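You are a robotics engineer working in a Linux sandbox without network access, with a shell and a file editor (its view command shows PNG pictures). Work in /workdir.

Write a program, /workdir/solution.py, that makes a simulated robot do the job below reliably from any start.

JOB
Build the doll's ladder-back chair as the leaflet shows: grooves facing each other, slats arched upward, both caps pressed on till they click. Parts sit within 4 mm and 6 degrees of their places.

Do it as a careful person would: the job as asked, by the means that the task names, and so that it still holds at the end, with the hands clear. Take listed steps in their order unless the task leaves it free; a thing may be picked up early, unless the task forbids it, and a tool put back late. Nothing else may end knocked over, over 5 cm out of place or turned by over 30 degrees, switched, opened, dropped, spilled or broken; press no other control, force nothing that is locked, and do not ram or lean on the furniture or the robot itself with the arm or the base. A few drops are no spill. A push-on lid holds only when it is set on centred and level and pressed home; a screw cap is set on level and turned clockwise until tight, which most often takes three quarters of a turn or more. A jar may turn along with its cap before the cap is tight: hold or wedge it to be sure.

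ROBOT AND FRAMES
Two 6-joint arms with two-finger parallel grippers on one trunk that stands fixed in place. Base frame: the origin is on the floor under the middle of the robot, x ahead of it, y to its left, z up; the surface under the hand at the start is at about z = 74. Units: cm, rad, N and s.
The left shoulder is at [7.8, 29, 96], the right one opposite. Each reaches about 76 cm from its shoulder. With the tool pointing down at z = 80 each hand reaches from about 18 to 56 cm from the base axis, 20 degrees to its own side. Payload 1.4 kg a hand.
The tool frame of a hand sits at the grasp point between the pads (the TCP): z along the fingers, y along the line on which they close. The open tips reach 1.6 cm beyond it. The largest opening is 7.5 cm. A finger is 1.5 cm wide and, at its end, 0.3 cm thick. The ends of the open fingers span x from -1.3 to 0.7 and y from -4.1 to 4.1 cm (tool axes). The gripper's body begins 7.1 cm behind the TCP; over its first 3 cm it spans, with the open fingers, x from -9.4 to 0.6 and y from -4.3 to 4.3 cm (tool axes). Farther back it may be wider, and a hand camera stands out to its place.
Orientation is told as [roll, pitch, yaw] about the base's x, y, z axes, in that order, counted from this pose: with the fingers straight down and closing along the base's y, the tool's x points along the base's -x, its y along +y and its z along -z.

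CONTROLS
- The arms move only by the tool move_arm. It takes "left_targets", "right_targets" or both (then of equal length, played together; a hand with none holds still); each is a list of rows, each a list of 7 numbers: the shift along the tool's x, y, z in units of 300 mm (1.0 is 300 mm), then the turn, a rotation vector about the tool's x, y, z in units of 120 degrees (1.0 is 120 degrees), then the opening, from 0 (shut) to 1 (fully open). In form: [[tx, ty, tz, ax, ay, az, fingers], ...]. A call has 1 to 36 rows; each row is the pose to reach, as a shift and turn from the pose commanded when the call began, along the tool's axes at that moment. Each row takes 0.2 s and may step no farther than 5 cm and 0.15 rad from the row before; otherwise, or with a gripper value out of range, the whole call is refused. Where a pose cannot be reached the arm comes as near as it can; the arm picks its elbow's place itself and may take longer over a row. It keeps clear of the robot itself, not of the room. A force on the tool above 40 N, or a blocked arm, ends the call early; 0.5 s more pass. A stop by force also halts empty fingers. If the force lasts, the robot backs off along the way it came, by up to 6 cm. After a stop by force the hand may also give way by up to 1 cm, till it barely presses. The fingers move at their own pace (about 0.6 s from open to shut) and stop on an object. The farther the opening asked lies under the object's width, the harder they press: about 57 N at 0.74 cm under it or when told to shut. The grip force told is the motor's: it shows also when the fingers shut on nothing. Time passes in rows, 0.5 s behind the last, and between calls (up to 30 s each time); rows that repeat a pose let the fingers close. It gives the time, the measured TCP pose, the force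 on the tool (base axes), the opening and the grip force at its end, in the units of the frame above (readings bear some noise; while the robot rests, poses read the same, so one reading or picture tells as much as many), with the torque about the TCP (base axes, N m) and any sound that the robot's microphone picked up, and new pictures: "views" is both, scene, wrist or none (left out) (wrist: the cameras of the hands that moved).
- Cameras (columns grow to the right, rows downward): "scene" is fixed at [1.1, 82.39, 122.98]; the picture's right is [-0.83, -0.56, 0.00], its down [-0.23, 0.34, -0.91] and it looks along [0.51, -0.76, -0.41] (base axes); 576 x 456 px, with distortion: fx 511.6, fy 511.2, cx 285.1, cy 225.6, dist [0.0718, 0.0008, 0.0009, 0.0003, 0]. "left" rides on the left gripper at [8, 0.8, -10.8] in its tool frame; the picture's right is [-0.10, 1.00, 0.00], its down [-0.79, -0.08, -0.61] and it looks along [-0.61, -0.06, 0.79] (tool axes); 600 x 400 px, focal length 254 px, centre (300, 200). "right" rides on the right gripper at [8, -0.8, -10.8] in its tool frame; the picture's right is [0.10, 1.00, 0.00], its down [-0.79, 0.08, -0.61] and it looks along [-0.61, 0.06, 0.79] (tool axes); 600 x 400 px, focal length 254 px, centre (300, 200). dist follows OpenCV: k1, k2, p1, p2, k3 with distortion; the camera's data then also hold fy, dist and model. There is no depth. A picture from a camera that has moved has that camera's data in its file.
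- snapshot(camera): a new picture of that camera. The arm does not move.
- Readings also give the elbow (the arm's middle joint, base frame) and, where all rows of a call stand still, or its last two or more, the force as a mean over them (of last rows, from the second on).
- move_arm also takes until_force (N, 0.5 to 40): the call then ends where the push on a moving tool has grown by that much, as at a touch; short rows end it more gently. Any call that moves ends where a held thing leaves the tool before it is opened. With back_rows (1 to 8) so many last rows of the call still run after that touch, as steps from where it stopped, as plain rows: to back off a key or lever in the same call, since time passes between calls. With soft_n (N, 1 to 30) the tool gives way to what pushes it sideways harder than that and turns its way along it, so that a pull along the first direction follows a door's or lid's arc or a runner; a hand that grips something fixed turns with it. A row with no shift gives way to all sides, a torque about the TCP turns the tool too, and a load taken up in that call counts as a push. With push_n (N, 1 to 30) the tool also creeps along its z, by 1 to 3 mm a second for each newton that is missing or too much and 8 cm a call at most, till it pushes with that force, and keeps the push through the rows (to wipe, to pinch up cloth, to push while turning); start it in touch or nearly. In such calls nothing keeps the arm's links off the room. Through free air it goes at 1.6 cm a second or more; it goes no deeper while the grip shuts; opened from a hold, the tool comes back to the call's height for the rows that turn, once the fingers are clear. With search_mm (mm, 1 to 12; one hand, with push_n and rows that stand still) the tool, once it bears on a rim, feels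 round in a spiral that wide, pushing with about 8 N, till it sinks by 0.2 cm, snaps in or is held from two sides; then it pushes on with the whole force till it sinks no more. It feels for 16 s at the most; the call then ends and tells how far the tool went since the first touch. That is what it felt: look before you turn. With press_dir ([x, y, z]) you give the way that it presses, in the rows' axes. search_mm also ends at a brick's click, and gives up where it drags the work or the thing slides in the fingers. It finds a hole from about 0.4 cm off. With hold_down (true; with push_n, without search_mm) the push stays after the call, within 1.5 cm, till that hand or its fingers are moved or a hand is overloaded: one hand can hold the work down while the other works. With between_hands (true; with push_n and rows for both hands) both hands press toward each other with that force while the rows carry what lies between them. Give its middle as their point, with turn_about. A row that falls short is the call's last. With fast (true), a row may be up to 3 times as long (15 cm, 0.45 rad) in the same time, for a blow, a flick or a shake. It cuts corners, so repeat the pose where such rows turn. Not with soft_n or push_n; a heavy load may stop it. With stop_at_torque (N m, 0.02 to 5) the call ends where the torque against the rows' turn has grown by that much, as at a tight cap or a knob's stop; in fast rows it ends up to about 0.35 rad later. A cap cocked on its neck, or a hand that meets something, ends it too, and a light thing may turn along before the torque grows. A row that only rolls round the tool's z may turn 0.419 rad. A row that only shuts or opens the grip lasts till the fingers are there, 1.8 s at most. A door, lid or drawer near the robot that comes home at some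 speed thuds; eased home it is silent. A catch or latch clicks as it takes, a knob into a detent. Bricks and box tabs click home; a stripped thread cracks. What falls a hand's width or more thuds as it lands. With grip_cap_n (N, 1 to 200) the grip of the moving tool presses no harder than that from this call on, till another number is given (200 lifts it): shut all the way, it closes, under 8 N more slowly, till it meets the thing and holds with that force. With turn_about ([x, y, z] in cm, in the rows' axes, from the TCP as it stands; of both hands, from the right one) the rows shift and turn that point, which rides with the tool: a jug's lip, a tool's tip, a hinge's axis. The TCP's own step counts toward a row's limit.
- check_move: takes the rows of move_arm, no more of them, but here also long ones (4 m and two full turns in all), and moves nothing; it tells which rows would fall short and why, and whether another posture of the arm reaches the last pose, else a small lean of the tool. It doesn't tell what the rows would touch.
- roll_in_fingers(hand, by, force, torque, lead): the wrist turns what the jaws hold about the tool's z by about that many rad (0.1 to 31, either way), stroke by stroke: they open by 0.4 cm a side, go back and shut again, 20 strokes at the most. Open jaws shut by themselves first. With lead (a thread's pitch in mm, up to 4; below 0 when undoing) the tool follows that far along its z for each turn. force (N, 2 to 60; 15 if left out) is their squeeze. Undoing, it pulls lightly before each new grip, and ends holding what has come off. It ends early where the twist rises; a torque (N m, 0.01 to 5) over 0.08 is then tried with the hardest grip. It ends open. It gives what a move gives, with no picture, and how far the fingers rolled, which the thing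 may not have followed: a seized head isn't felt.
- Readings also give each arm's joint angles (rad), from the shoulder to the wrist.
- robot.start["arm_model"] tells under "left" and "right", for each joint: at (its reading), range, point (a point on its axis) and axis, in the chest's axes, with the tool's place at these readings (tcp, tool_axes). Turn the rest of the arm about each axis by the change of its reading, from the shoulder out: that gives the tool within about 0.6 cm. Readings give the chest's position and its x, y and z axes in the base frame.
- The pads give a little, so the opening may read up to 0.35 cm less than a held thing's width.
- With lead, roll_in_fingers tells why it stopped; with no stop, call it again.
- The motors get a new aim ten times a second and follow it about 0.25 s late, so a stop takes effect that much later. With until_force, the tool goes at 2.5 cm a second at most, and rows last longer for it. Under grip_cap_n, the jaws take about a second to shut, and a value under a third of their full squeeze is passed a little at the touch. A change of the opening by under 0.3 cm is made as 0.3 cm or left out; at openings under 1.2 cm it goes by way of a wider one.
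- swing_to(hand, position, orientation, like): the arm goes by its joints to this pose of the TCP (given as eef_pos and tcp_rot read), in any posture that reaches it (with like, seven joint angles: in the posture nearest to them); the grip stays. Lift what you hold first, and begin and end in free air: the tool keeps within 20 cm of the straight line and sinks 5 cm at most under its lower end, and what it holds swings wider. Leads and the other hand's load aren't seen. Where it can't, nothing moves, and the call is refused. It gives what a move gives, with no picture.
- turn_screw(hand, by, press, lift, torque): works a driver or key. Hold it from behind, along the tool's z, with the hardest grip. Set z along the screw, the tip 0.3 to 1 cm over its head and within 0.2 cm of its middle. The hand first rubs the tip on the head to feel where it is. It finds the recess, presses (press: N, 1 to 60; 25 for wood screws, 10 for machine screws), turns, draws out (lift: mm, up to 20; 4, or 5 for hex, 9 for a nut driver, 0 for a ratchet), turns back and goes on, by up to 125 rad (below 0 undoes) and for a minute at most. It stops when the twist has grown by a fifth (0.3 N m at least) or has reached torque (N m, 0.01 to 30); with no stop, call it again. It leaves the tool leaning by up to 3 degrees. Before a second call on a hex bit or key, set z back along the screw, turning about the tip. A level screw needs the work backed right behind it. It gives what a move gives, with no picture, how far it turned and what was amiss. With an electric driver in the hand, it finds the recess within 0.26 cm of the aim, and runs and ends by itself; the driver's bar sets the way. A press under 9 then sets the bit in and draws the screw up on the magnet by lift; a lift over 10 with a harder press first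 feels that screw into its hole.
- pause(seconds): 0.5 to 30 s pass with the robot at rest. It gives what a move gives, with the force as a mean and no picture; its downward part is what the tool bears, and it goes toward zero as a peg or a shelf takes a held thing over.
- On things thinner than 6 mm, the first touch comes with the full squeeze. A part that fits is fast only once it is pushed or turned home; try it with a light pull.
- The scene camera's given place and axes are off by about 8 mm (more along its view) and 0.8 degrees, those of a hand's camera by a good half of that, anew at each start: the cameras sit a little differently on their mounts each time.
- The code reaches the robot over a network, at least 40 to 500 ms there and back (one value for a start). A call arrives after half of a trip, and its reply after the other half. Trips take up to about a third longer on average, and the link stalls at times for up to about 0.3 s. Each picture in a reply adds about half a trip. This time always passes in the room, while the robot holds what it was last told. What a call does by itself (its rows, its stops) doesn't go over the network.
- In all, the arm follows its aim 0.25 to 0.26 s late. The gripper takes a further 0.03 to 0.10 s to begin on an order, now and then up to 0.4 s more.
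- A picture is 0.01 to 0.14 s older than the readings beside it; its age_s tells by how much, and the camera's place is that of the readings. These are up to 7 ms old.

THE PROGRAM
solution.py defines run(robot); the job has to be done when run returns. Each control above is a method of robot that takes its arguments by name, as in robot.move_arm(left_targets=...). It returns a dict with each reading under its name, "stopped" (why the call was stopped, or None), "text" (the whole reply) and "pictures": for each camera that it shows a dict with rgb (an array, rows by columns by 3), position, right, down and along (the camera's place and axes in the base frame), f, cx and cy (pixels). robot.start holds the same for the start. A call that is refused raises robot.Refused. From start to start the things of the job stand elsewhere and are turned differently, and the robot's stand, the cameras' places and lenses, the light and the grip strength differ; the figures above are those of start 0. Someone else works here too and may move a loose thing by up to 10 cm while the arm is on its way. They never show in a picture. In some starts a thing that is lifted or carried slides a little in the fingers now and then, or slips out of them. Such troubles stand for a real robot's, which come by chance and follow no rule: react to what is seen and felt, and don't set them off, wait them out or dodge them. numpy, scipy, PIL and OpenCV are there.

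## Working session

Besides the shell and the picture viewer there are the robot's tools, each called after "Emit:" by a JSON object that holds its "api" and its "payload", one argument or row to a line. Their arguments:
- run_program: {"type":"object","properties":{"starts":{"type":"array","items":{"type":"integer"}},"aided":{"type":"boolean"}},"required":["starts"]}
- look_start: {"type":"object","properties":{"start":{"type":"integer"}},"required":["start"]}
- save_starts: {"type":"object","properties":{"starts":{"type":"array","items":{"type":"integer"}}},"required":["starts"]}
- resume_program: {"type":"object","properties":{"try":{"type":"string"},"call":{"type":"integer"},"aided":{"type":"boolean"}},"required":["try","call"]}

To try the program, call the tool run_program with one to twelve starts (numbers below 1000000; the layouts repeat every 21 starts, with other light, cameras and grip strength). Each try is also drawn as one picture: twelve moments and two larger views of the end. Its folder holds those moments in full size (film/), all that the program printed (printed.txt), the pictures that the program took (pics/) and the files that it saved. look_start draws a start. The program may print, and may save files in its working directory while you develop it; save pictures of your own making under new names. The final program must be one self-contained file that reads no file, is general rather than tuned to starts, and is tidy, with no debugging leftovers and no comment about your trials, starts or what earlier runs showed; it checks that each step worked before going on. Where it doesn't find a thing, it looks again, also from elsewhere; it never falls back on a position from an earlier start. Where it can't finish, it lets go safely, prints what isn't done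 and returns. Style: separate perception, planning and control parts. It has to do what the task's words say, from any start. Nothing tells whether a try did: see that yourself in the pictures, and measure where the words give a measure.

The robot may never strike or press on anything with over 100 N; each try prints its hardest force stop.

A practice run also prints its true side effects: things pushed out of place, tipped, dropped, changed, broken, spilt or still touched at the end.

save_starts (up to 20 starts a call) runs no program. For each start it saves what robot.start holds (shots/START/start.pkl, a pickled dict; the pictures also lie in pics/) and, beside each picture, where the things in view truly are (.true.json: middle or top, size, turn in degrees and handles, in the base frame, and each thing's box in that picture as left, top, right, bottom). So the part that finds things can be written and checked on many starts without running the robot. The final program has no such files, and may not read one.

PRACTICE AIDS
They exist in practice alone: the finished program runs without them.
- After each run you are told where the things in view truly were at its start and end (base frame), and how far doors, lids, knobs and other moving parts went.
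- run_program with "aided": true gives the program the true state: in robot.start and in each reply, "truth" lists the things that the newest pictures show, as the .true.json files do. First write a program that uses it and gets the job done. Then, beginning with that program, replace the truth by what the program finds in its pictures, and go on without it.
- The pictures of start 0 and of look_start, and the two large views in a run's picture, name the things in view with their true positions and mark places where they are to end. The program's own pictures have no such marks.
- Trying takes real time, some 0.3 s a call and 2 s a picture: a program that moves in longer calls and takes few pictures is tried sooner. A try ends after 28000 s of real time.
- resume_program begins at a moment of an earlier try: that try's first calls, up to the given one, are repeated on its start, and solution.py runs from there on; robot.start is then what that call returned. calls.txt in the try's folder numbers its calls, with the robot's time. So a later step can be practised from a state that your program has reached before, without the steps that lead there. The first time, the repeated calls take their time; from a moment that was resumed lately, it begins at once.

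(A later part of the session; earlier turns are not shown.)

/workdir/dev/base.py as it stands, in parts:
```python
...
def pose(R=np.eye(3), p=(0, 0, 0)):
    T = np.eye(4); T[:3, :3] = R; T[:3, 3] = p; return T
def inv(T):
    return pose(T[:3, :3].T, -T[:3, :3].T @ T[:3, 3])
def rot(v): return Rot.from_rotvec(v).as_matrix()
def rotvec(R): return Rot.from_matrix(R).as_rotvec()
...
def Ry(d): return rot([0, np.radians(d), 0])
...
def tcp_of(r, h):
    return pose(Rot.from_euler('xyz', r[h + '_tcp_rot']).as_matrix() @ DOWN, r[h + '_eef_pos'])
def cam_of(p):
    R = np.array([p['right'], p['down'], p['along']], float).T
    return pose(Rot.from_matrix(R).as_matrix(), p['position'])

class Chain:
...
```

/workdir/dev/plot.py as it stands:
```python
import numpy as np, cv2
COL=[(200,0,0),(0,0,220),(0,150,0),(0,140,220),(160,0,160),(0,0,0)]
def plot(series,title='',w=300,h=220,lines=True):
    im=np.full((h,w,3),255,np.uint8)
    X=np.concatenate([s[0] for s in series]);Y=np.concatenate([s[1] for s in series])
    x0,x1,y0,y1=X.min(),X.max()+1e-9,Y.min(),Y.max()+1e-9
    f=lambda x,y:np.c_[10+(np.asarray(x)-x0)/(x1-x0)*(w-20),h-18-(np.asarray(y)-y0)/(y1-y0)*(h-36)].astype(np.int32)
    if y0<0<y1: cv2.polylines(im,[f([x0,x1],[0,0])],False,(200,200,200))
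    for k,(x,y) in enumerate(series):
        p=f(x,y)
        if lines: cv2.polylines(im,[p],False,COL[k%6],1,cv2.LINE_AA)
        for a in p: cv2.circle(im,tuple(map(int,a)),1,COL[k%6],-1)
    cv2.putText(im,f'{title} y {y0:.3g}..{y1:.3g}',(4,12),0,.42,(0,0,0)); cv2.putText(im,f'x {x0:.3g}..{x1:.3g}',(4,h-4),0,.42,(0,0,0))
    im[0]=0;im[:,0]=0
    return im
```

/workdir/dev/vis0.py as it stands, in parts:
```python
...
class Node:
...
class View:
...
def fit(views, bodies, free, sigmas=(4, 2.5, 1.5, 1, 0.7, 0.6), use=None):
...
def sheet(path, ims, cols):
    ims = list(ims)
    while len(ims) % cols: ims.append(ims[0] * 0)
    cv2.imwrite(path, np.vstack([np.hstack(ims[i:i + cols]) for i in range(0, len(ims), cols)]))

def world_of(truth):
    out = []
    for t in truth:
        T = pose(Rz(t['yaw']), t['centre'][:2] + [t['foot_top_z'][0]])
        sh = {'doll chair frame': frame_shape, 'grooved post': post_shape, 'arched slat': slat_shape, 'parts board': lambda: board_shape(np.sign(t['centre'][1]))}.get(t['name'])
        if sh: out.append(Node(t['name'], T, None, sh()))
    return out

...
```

```bash
cd /workdir/dev && sed -n '2,5p' e3.py >> vis0.py && cat > t9.py <<'EOF'
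from vis0 import *
from plot import *
def mk(r,h):
    p = r['pictures'][h]; hand = Node('h', tcp_of(r,h)); v = View(p, Node('c', inv(hand.T) @ cam_of(p), hand))
    im = cv2.GaussianBlur(v.img, (0, 0), 1); m = (im.max(2) < 90) & (im[..., 0] - im[..., 2] < 25)
    v.mask = cv2.dilate(cv2.morphologyEx(m.astype(np.uint8), cv2.MORPH_OPEN, np.ones((9, 9))), np.ones((7, 7))) > 0
    return v,hand
log=pickle.load(open(f'../runs/007_start0/log.pkl','rb'))
bodies=world_of(log[0]['r']['truth'])
h='left'; c=Chain(log[0]['r'],h); A=[]
for tag in ('side','peck'):
    L=[l for l in log if l['tag']==tag]; x=np.arange(len(L)); O=inv(L[0]['cmd'][h]@pose(Ry(-30).T.T)); D=[]
    for l in L:
        v,hand=mk(l['r'],h); rd=hand.T.copy()
        hand.T=hand.T@pose(rot(np.radians([1.2,0,-1.1])),(0,0,-.4))
        fit([v], bodies, {hand: [.6, .6, .6, 3, 3, 3]}, (3,2, 1.5, 1, .7,.6))
        D.append([np.r_[(O@T)[:3,3]*10,np.degrees(rotvec((inv(L[0]['cmd'][h])@T)[:3,:3]))] for T in (l['cmd'][h],rd,hand.T)])
    D=np.array(D); D-=D.mean(0)
    for j in range(6): A.append(plot([(x,D[:,k,j]) for k in range(3)]+[(x,D[:,2,j]-D[:,1,j])],tag+str(j)))
    print(tag,(D[:,2]-D[:,1]).std(0),D[:,2].std(0))
sheet('../tmp/b.png',A,6)
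EOF
python3 t9.py
```

```text
side [0.16 1.16 0.11 0.06 0.02 0.09] [0.57 3.39 0.25 0.24 0.1  0.05]
peck [0.32 0.29 0.15 0.01 0.03 0.03] [0.62 0.59 0.24 0.06 0.08 0.03]
```

View /workdir/tmp/b.png

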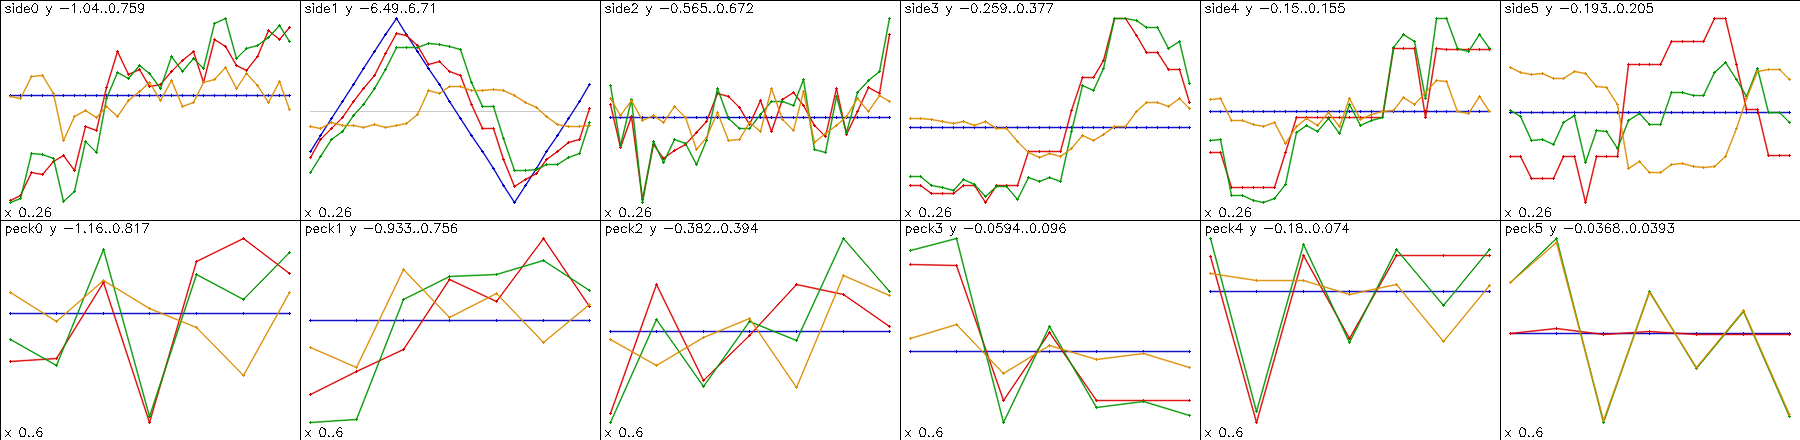

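```bash
cd /workdir/dev && cat > t10.py <<'EOF'
from vis0 import *
log=pickle.load(open(f'../runs/004_start0/log.pkl','rb'))
M={h:np.mean([inv(tcp_of(l['r'],h))@cam_of(l['r']['pictures'][h]) for l in log[:5]],0) for h in ('left','right')}
print(M['left'].round(4).tolist())
def ray(X,Y,o):
    u=600-((X-o)/2.4+85); v=400-Y/2.4
    return M['left'][:3,:3]@[(u-300)/253.7,(v-200)/253.7,1]
F={'tipin':(1,360,575,1464,567),'tipout':(1,350,576,1455,568),'baseout':(1,20,245,1238,232),'kink':(1,100,358,1287,350),'padstart':(1,236,342,1420,331),'rackend':(1,508,255,1705,245),'rackstart':(1,280,250,1488,240),'kink2':(1,290,500,1415,492),
'tipin2':(-1,678,549,1546,559),'baseout2':(-1,963,253,1757,260),'basein2':(-1,834,263,1615,268),'padstart2':(-1,803,305,1601,320)}
for k,(m,X,Y,X2,Y2) in F.items():
    a,b=ray(X,Y,0),ray(X2,Y2,984)
    t=np.linalg.lstsq(np.c_[a,-b],[0,m*2.8,0],rcond=None)[0]
    print(k,M['left'][:3,3]+a*t[0]-[0,m*3.75,0])
for k,(m,X,Y) in {'far1':(1,358,520),'far2':(1,347,400),'far3':(1,328,280),'g1':(-1,667,500),'g2':(-1,666,350),'g3':(-1,670,185)}.items():
    a=ray(X,Y,0); c=M['left'][:3,3]; print(k,c+a*(m*3.75-c[1])/a[1])
for k,(X,Y) in {'b1':(185,205),'b2':(800,178),'b3':(157,125),'b4':(823,100),'b5':(150,42),'b6':(803,20),'r':(508,265)}.items():
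    a=ray(X,Y,0); c=M['left'][:3,3]; print(k,c+a*(np.sign(a[1])*4.2-c[1])/a[1],c+a*(0.5-c[0])/a[0])
# colour planes
ims=[]
for s,h in ((1,'left'),(2,'right'),(5,'right'),(8,'left'),(13,'right'),(17,'right')):
    im=pickle.load(open(f'../shots/{s}/start.pkl','rb'))['pictures'][h]['rgb']
    L=np.log(cv2.GaussianBlur(im.astype(np.float32),(0,0),0.8)+4)
    a=L[...,0]-L[...,1]; b=L[...,1]-L[...,2]
    ims+=[im[:300,:,::-1]]+[cv2.applyColorMap(np.clip(x[:300]*255,0,255).astype(np.uint8),cv2.COLORMAP_TURBO) for x in (a,b)]
sheet('../tmp/a.png',[cv2.resize(i,None,fx=.75,fy=.75,interpolation=cv2.INTER_AREA) for i in ims],3)
EOF
python3 t10.py
```

```text
[[-0.096, -0.7867, -0.6098, 8.0072], [0.9954, -0.0761, -0.0586, 0.8149], [-0.0003, -0.6126, 0.7904, -10.7577], [0.0, 0.0, 0.0, 1.0]]
tipin [0.74 0.02 1.83]
tipout [0.79 0.23 1.75]
baseout [ 0.64  2.44 -6.64]
kink [ 0.88  2.25 -5.05]
padstart [ 0.89  0.33 -5.18]
rackend [ 0.97 -3.51 -6.36]
rackstart [ 0.84 -0.67 -6.52]
kink2 [ 0.48  0.87 -0.91]
tipin2 [ 0.8  -0.02  1.76]
baseout2 [ 0.77 -2.54 -5.87]
basein2 [ 1.07 -0.44 -6.03]
padstart2 [ 0.87 -0.4  -5.21]
far1 [-0.35  3.75  1.15]
far2 [-2.45  3.75 -0.73]
far3 [-3.77  3.75 -3.03]
g1 [-0.43 -3.75  1.46]
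g2 [-2.75 -3.75 -1.35]
g3 [-4.7  -3.75 -4.27]
b1 [ 0.32  4.2  -6.88] [ 0.5   4.12 -6.97]
b2 [-0.54 -4.2  -6.4 ] [ 0.5  -3.59 -6.93]
b3 [ 0.14  4.2  -7.73] [ 0.5   4.04 -7.87]
b4 [-0.67 -4.2  -7.39] [ 0.5  -3.52 -7.85]
b5 [-0.6   4.2  -8.32] [ 0.5   3.77 -8.63]
b6 [-1.92 -4.2  -7.95] [ 0.5  -2.98 -8.63]
r [-53.61  -4.2   29.04] [ 0.5   0.2  -5.91]
```

View /workdir/tmp/a.png

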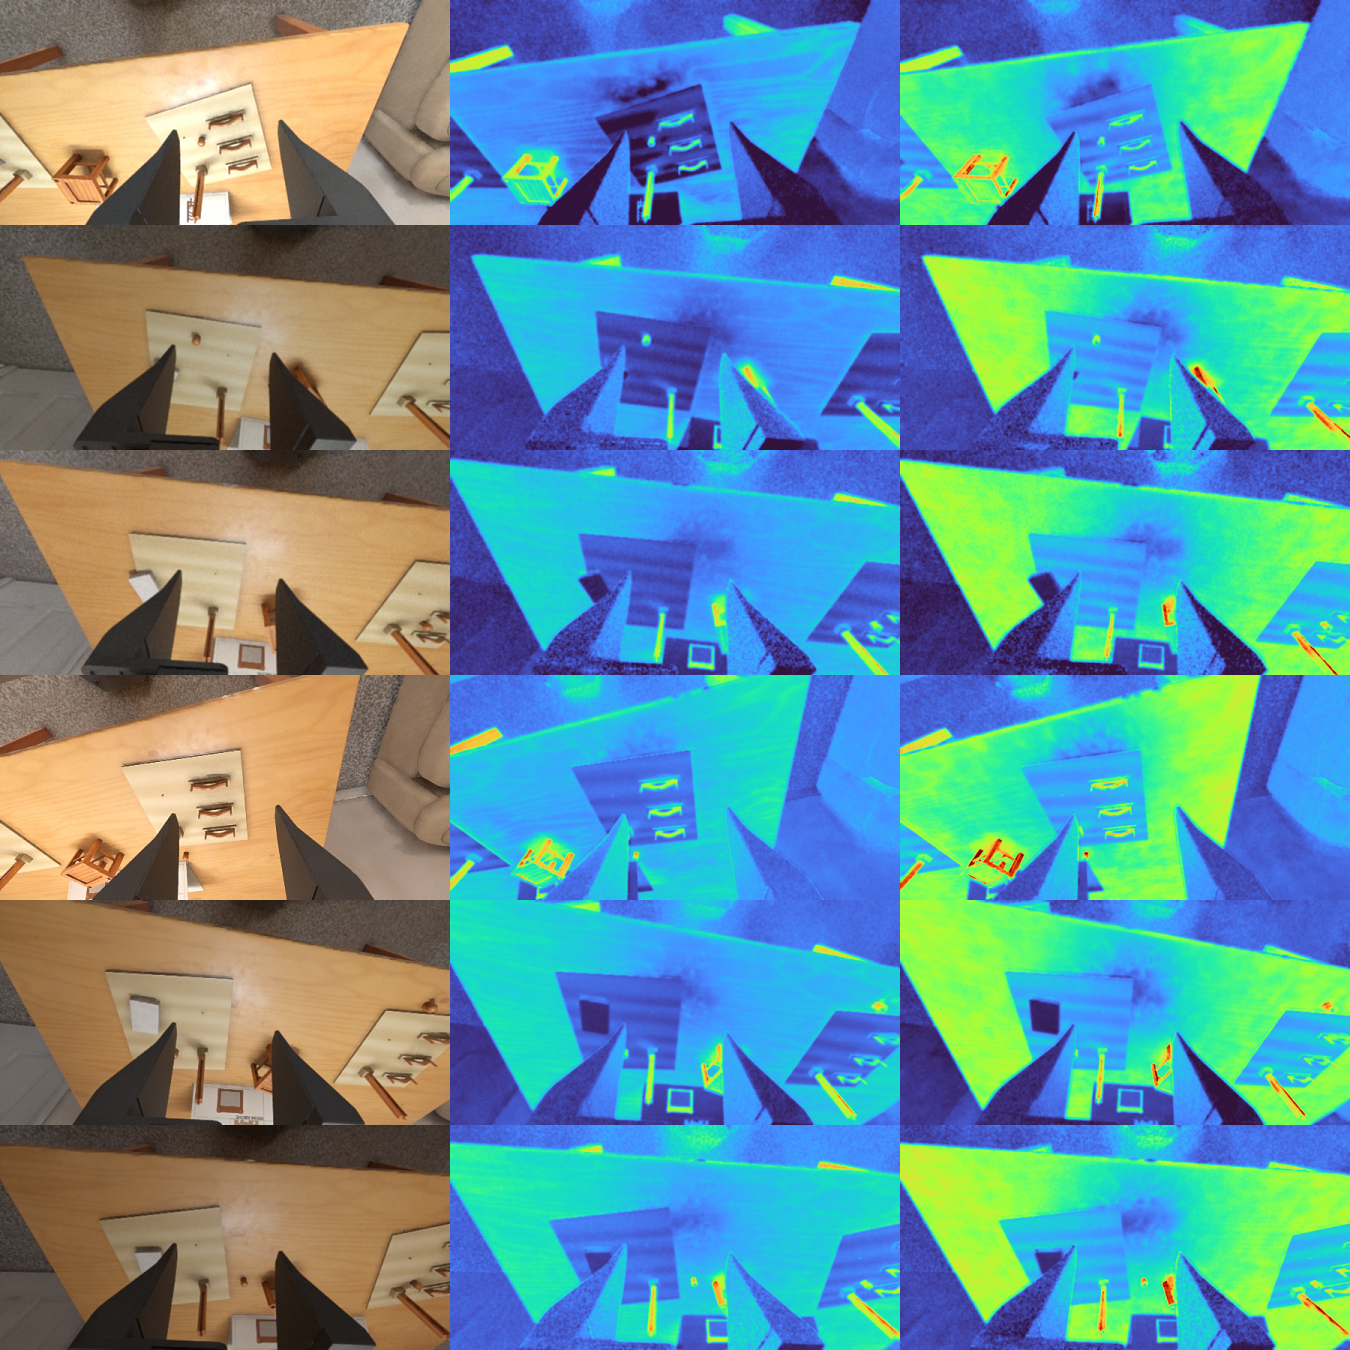

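```bash
cd /workdir && ls -la . dev runs tmp | head -120 && cat dev/base.py
```

```text
.:
total 56
drwxr-xr-x  8 agent agent  4096 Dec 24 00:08 .
drwxr-xr-x 22 root  root   4096 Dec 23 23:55 ..
drwxr-xr-x  2 agent agent  4096 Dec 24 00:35 dev
drwxr-xr-x  2 agent agent  4096 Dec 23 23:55 pics
drwxr-xr-x  8 agent agent  4096 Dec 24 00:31 runs
drwxr-xr-x 23 agent agent  4096 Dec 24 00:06 shots
-rw-r--r--  1 agent agent 21205 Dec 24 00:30 solution.py
drwxr-xr-x  3 agent agent  4096 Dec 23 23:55 start0
drwxr-xr-x  2 agent agent  4096 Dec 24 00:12 tmp

dev:
total 104
drwxr-xr-x 2 agent agent  4096 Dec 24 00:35 .
drwxr-xr-x 8 agent agent  4096 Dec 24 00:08 ..
-rw-r--r-- 1 agent agent  4635 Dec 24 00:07 base.py
-rw-r--r-- 1 agent agent  2174 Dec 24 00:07 e1.py
-rw-r--r-- 1 agent agent  2579 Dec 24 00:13 e2.py
-rw-r--r-- 1 agent agent  4149 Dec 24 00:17 e3.py
-rw-r--r-- 1 agent agent  3958 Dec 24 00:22 e4.py
-rw-r--r-- 1 agent agent  3373 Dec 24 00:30 e5.py
-rw-r--r-- 1 agent agent   846 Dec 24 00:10 mont.py
-rw-r--r-- 1 agent agent   876 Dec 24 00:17 plot.py
-rw-r--r-- 1 agent agent   548 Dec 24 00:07 t1.py
-rw-r--r-- 1 agent agent  1857 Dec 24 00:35 t10.py
-rw-r--r-- 1 agent agent   328 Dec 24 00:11 t2.py
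-rw-r--r-- 1 agent agent  1177 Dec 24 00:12 t3.py
-rw-r--r-- 1 agent agent  2452 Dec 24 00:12 t4.py
-rw-r--r-- 1 agent agent   937 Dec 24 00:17 t5.py
-rw-r--r-- 1 agent agent   705 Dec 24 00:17 t6.py
-rw-r--r-- 1 agent agent   532 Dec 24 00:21 t7.py
-rw-r--r-- 1 agent agent   584 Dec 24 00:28 t8.py
-rw-r--r-- 1 agent agent  1217 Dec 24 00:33 t9.py
-rw-r--r-- 1 agent agent 13874 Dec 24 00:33 vis0.py

runs:
total 32
drwxr-xr-x 8 agent agent 4096 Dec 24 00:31 .
drwxr-xr-x 8 agent agent 4096 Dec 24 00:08 ..
drwxr-xr-x 4 agent agent 4096 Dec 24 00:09 003_start0
drwxr-xr-x 4 agent agent 4096 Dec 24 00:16 004_start0
drwxr-xr-x 4 agent agent 4096 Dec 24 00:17 004_start6
drwxr-xr-x 4 agent agent 4096 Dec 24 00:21 005_start0
drwxr-xr-x 4 agent agent 4096 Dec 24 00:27 006_start0
drwxr-xr-x 4 agent agent 4096 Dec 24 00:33 007_start0

tmp:
total 209860
drwxr-xr-x 2 agent agent     4096 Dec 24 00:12 .
drwxr-xr-x 8 agent agent     4096 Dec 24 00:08 ..
-rw-r--r-- 1 agent agent  2792023 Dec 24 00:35 a.png
-rw-r--r-- 1 agent agent   215492 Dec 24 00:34 b.png
-rw-r--r-- 1 agent agent  1437734 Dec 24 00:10 c.png
-rw-r--r-- 1 agent agent  3002231 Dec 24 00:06 m_left_a.png
-rw-r--r-- 1 agent agent  3352047 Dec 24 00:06 m_left_b.png
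-rw-r--r-- 1 agent agent  3259163 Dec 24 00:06 m_right_a.png
-rw-r--r-- 1 agent agent  3045412 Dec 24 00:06 m_right_b.png
-rw-r--r-- 1 agent agent  3781740 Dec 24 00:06 m_scene_a.png
-rw-r--r-- 1 agent agent  3791311 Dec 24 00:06 m_scene_b.png
-rw-r--r-- 1 agent agent 94501485 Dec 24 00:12 v0.pkl
-rw-r--r-- 1 agent agent 94496512 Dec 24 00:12 v1.pkl
-rw-r--r-- 1 agent agent  1179838 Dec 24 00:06 z.png
import time, pickle
import numpy as np, cv2
from scipy.spatial.transform import Rotation as Rot

DOWN = np.diag([-1.0, 1.0, -1.0])
def pose(R=np.eye(3), p=(0, 0, 0)):
    T = np.eye(4); T[:3, :3] = R; T[:3, 3] = p; return T
def inv(T):
    return pose(T[:3, :3].T, -T[:3, :3].T @ T[:3, 3])
def rot(v): return Rot.from_rotvec(v).as_matrix()
def rotvec(R): return Rot.from_matrix(R).as_rotvec()
def Rx(d): return rot([np.radians(d), 0, 0])
def Ry(d): return rot([0, np.radians(d), 0])
def Rz(d): return rot([0, 0, np.radians(d)])
def unit(v):
    v = np.asarray(v, float); return v / np.linalg.norm(v)
def tcp_of(r, h):
    return pose(Rot.from_euler('xyz', r[h + '_tcp_rot']).as_matrix() @ DOWN, r[h + '_eef_pos'])
def cam_of(p):
    R = np.array([p['right'], p['down'], p['along']], float).T
    return pose(Rot.from_matrix(R).as_matrix(), p['position'])

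class Chain:
    J = [0, 1, 3, 4, 5, 6]
    def __init__(self, start, h):
        m = start['arm_model'][h]
        C = pose(np.array(start['chest axes']).T, start['chest position'])
        self.q0 = np.array(m['at'])[self.J]
        self.lim = np.array(m['range'])[self.J]
        self.pt = np.array(m['point'])[self.J] @ C[:3, :3].T + C[:3, 3]
        self.ax = np.array([unit(a) for a in np.array(m['axis'])[self.J]]) @ C[:3, :3].T
        self.T0 = C @ pose(Rot.from_matrix(np.array(m['tool_axes']).T).as_matrix(), m['tcp'])
    def fk(self, q, full=False):
        T = np.eye(4); P = []; A = []
        for p, a, d in zip(self.pt, self.ax, q - self.q0):
            P.append(T[:3, :3] @ p + T[:3, 3]); A.append(T[:3, :3] @ a)
            R = cv2.Rodrigues(a * d)[0]
            T = T @ pose(R, p - R @ p)
        T = T @ self.T0
        return (T, np.array(P), np.array(A)) if full else T
    def jac(self, q):
        T, P, A = self.fk(q, True)
        return T, np.vstack([np.cross(A, T[:3, 3] - P).T, A.T])
    def ik(self, G, q=None):
        q = self.q0.copy() if q is None else q.copy()
        W = np.array([1, 1, 1, 20, 20, 20.])
        for _ in range(60):
            T, J = self.jac(q)
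            e = np.r_[G[:3, 3] - T[:3, 3], cv2.Rodrigues(G[:3, :3] @ T[:3, :3].T)[0].ravel()] * W
            if np.linalg.norm(e) < 0.01: break
            J = J * W[:, None]
            d = np.linalg.solve(J.T @ J + 0.5 * np.eye(6), J.T @ e)
            q = np.clip(q + d * min(1, 0.4 / np.abs(d).max()), self.lim[:, 0], self.lim[:, 1])
        return q, np.linalg.norm(e)

class Rig:
    def __init__(self, robot):
        self.robot = robot; self.r = robot.start
        self.chain = {h: Chain(robot.start, h) for h in ('left', 'right')}
        self.cmd = {h: tcp_of(self.r, h) for h in ('left', 'right')}
        self.open = {'left': 1.0, 'right': 1.0}
        self.mount = {h: inv(tcp_of(self.r, h)) @ cam_of(self.r['pictures'][h]) for h in ('left', 'right')}
        self.log = []; self.note('start', robot.start)
    def note(self, tag, r):
        self.log.append(dict(tag=tag, r=r, cmd={h: c.copy() for h, c in self.cmd.items()}, wall=time.time()))
    def save(self):
        pickle.dump(self.log, open('log.pkl', 'wb'))
    def tcp(self, h): return tcp_of(self.r, h)
    def look_pose(self, h, eye, at, down):
        z = unit(np.subtract(at, eye)); x = unit(np.cross(down, z)); y = np.cross(z, x)
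        return pose(np.array([x, y, z]).T, eye) @ inv(self.mount[h])
    def move(self, tag='', left=None, right=None, opening=None, step=3.0, hold=0, **kw):
        goals = {h: g for h, g in (('left', left), ('right', right)) if g is not None}
        D = {h: inv(self.cmd[h]) @ g for h, g in goals.items()}
        n = max(max(int(np.ceil(np.linalg.norm(d[:3, 3]) / step)), int(np.ceil(np.linalg.norm(rotvec(d[:3, :3])) / 0.12)), 1) for d in D.values())
        n = min(n, 36 - hold)
        for h, d in D.items():
            if opening is not None: self.open[h] = opening
            v = np.r_[d[:3, 3] / 30, rotvec(d[:3, :3]) / np.radians(120)]
            kw[h + '_targets'] = [[float(x) for x in v * min(1, (i + 1) / n)] + [self.open[h]] for i in range(n + hold)]
        self.r = self.robot.move_arm(**kw)
        for h, g in goals.items(): self.cmd[h] = g.copy() if not self.r['stopped'] else self.tcp(h)
        self.note(tag, self.r)
        for h, g in goals.items():
            T = self.tcp(h)
            print(tag, h, 't', self.r['time_s'], 'err', np.round(T[:3, 3] - g[:3, 3], 2), np.round(np.degrees(rotvec(T[:3, :3] @ g[:3, :3].T)), 1), 'F', self.r[h + '_contact_force'], 'w', self.r[h + '_width'], self.r['stopped'])
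        return self.r
    def snap(self, cam, tag=''):
        r = self.robot.snapshot(camera=cam); self.note(tag, r); return r
```

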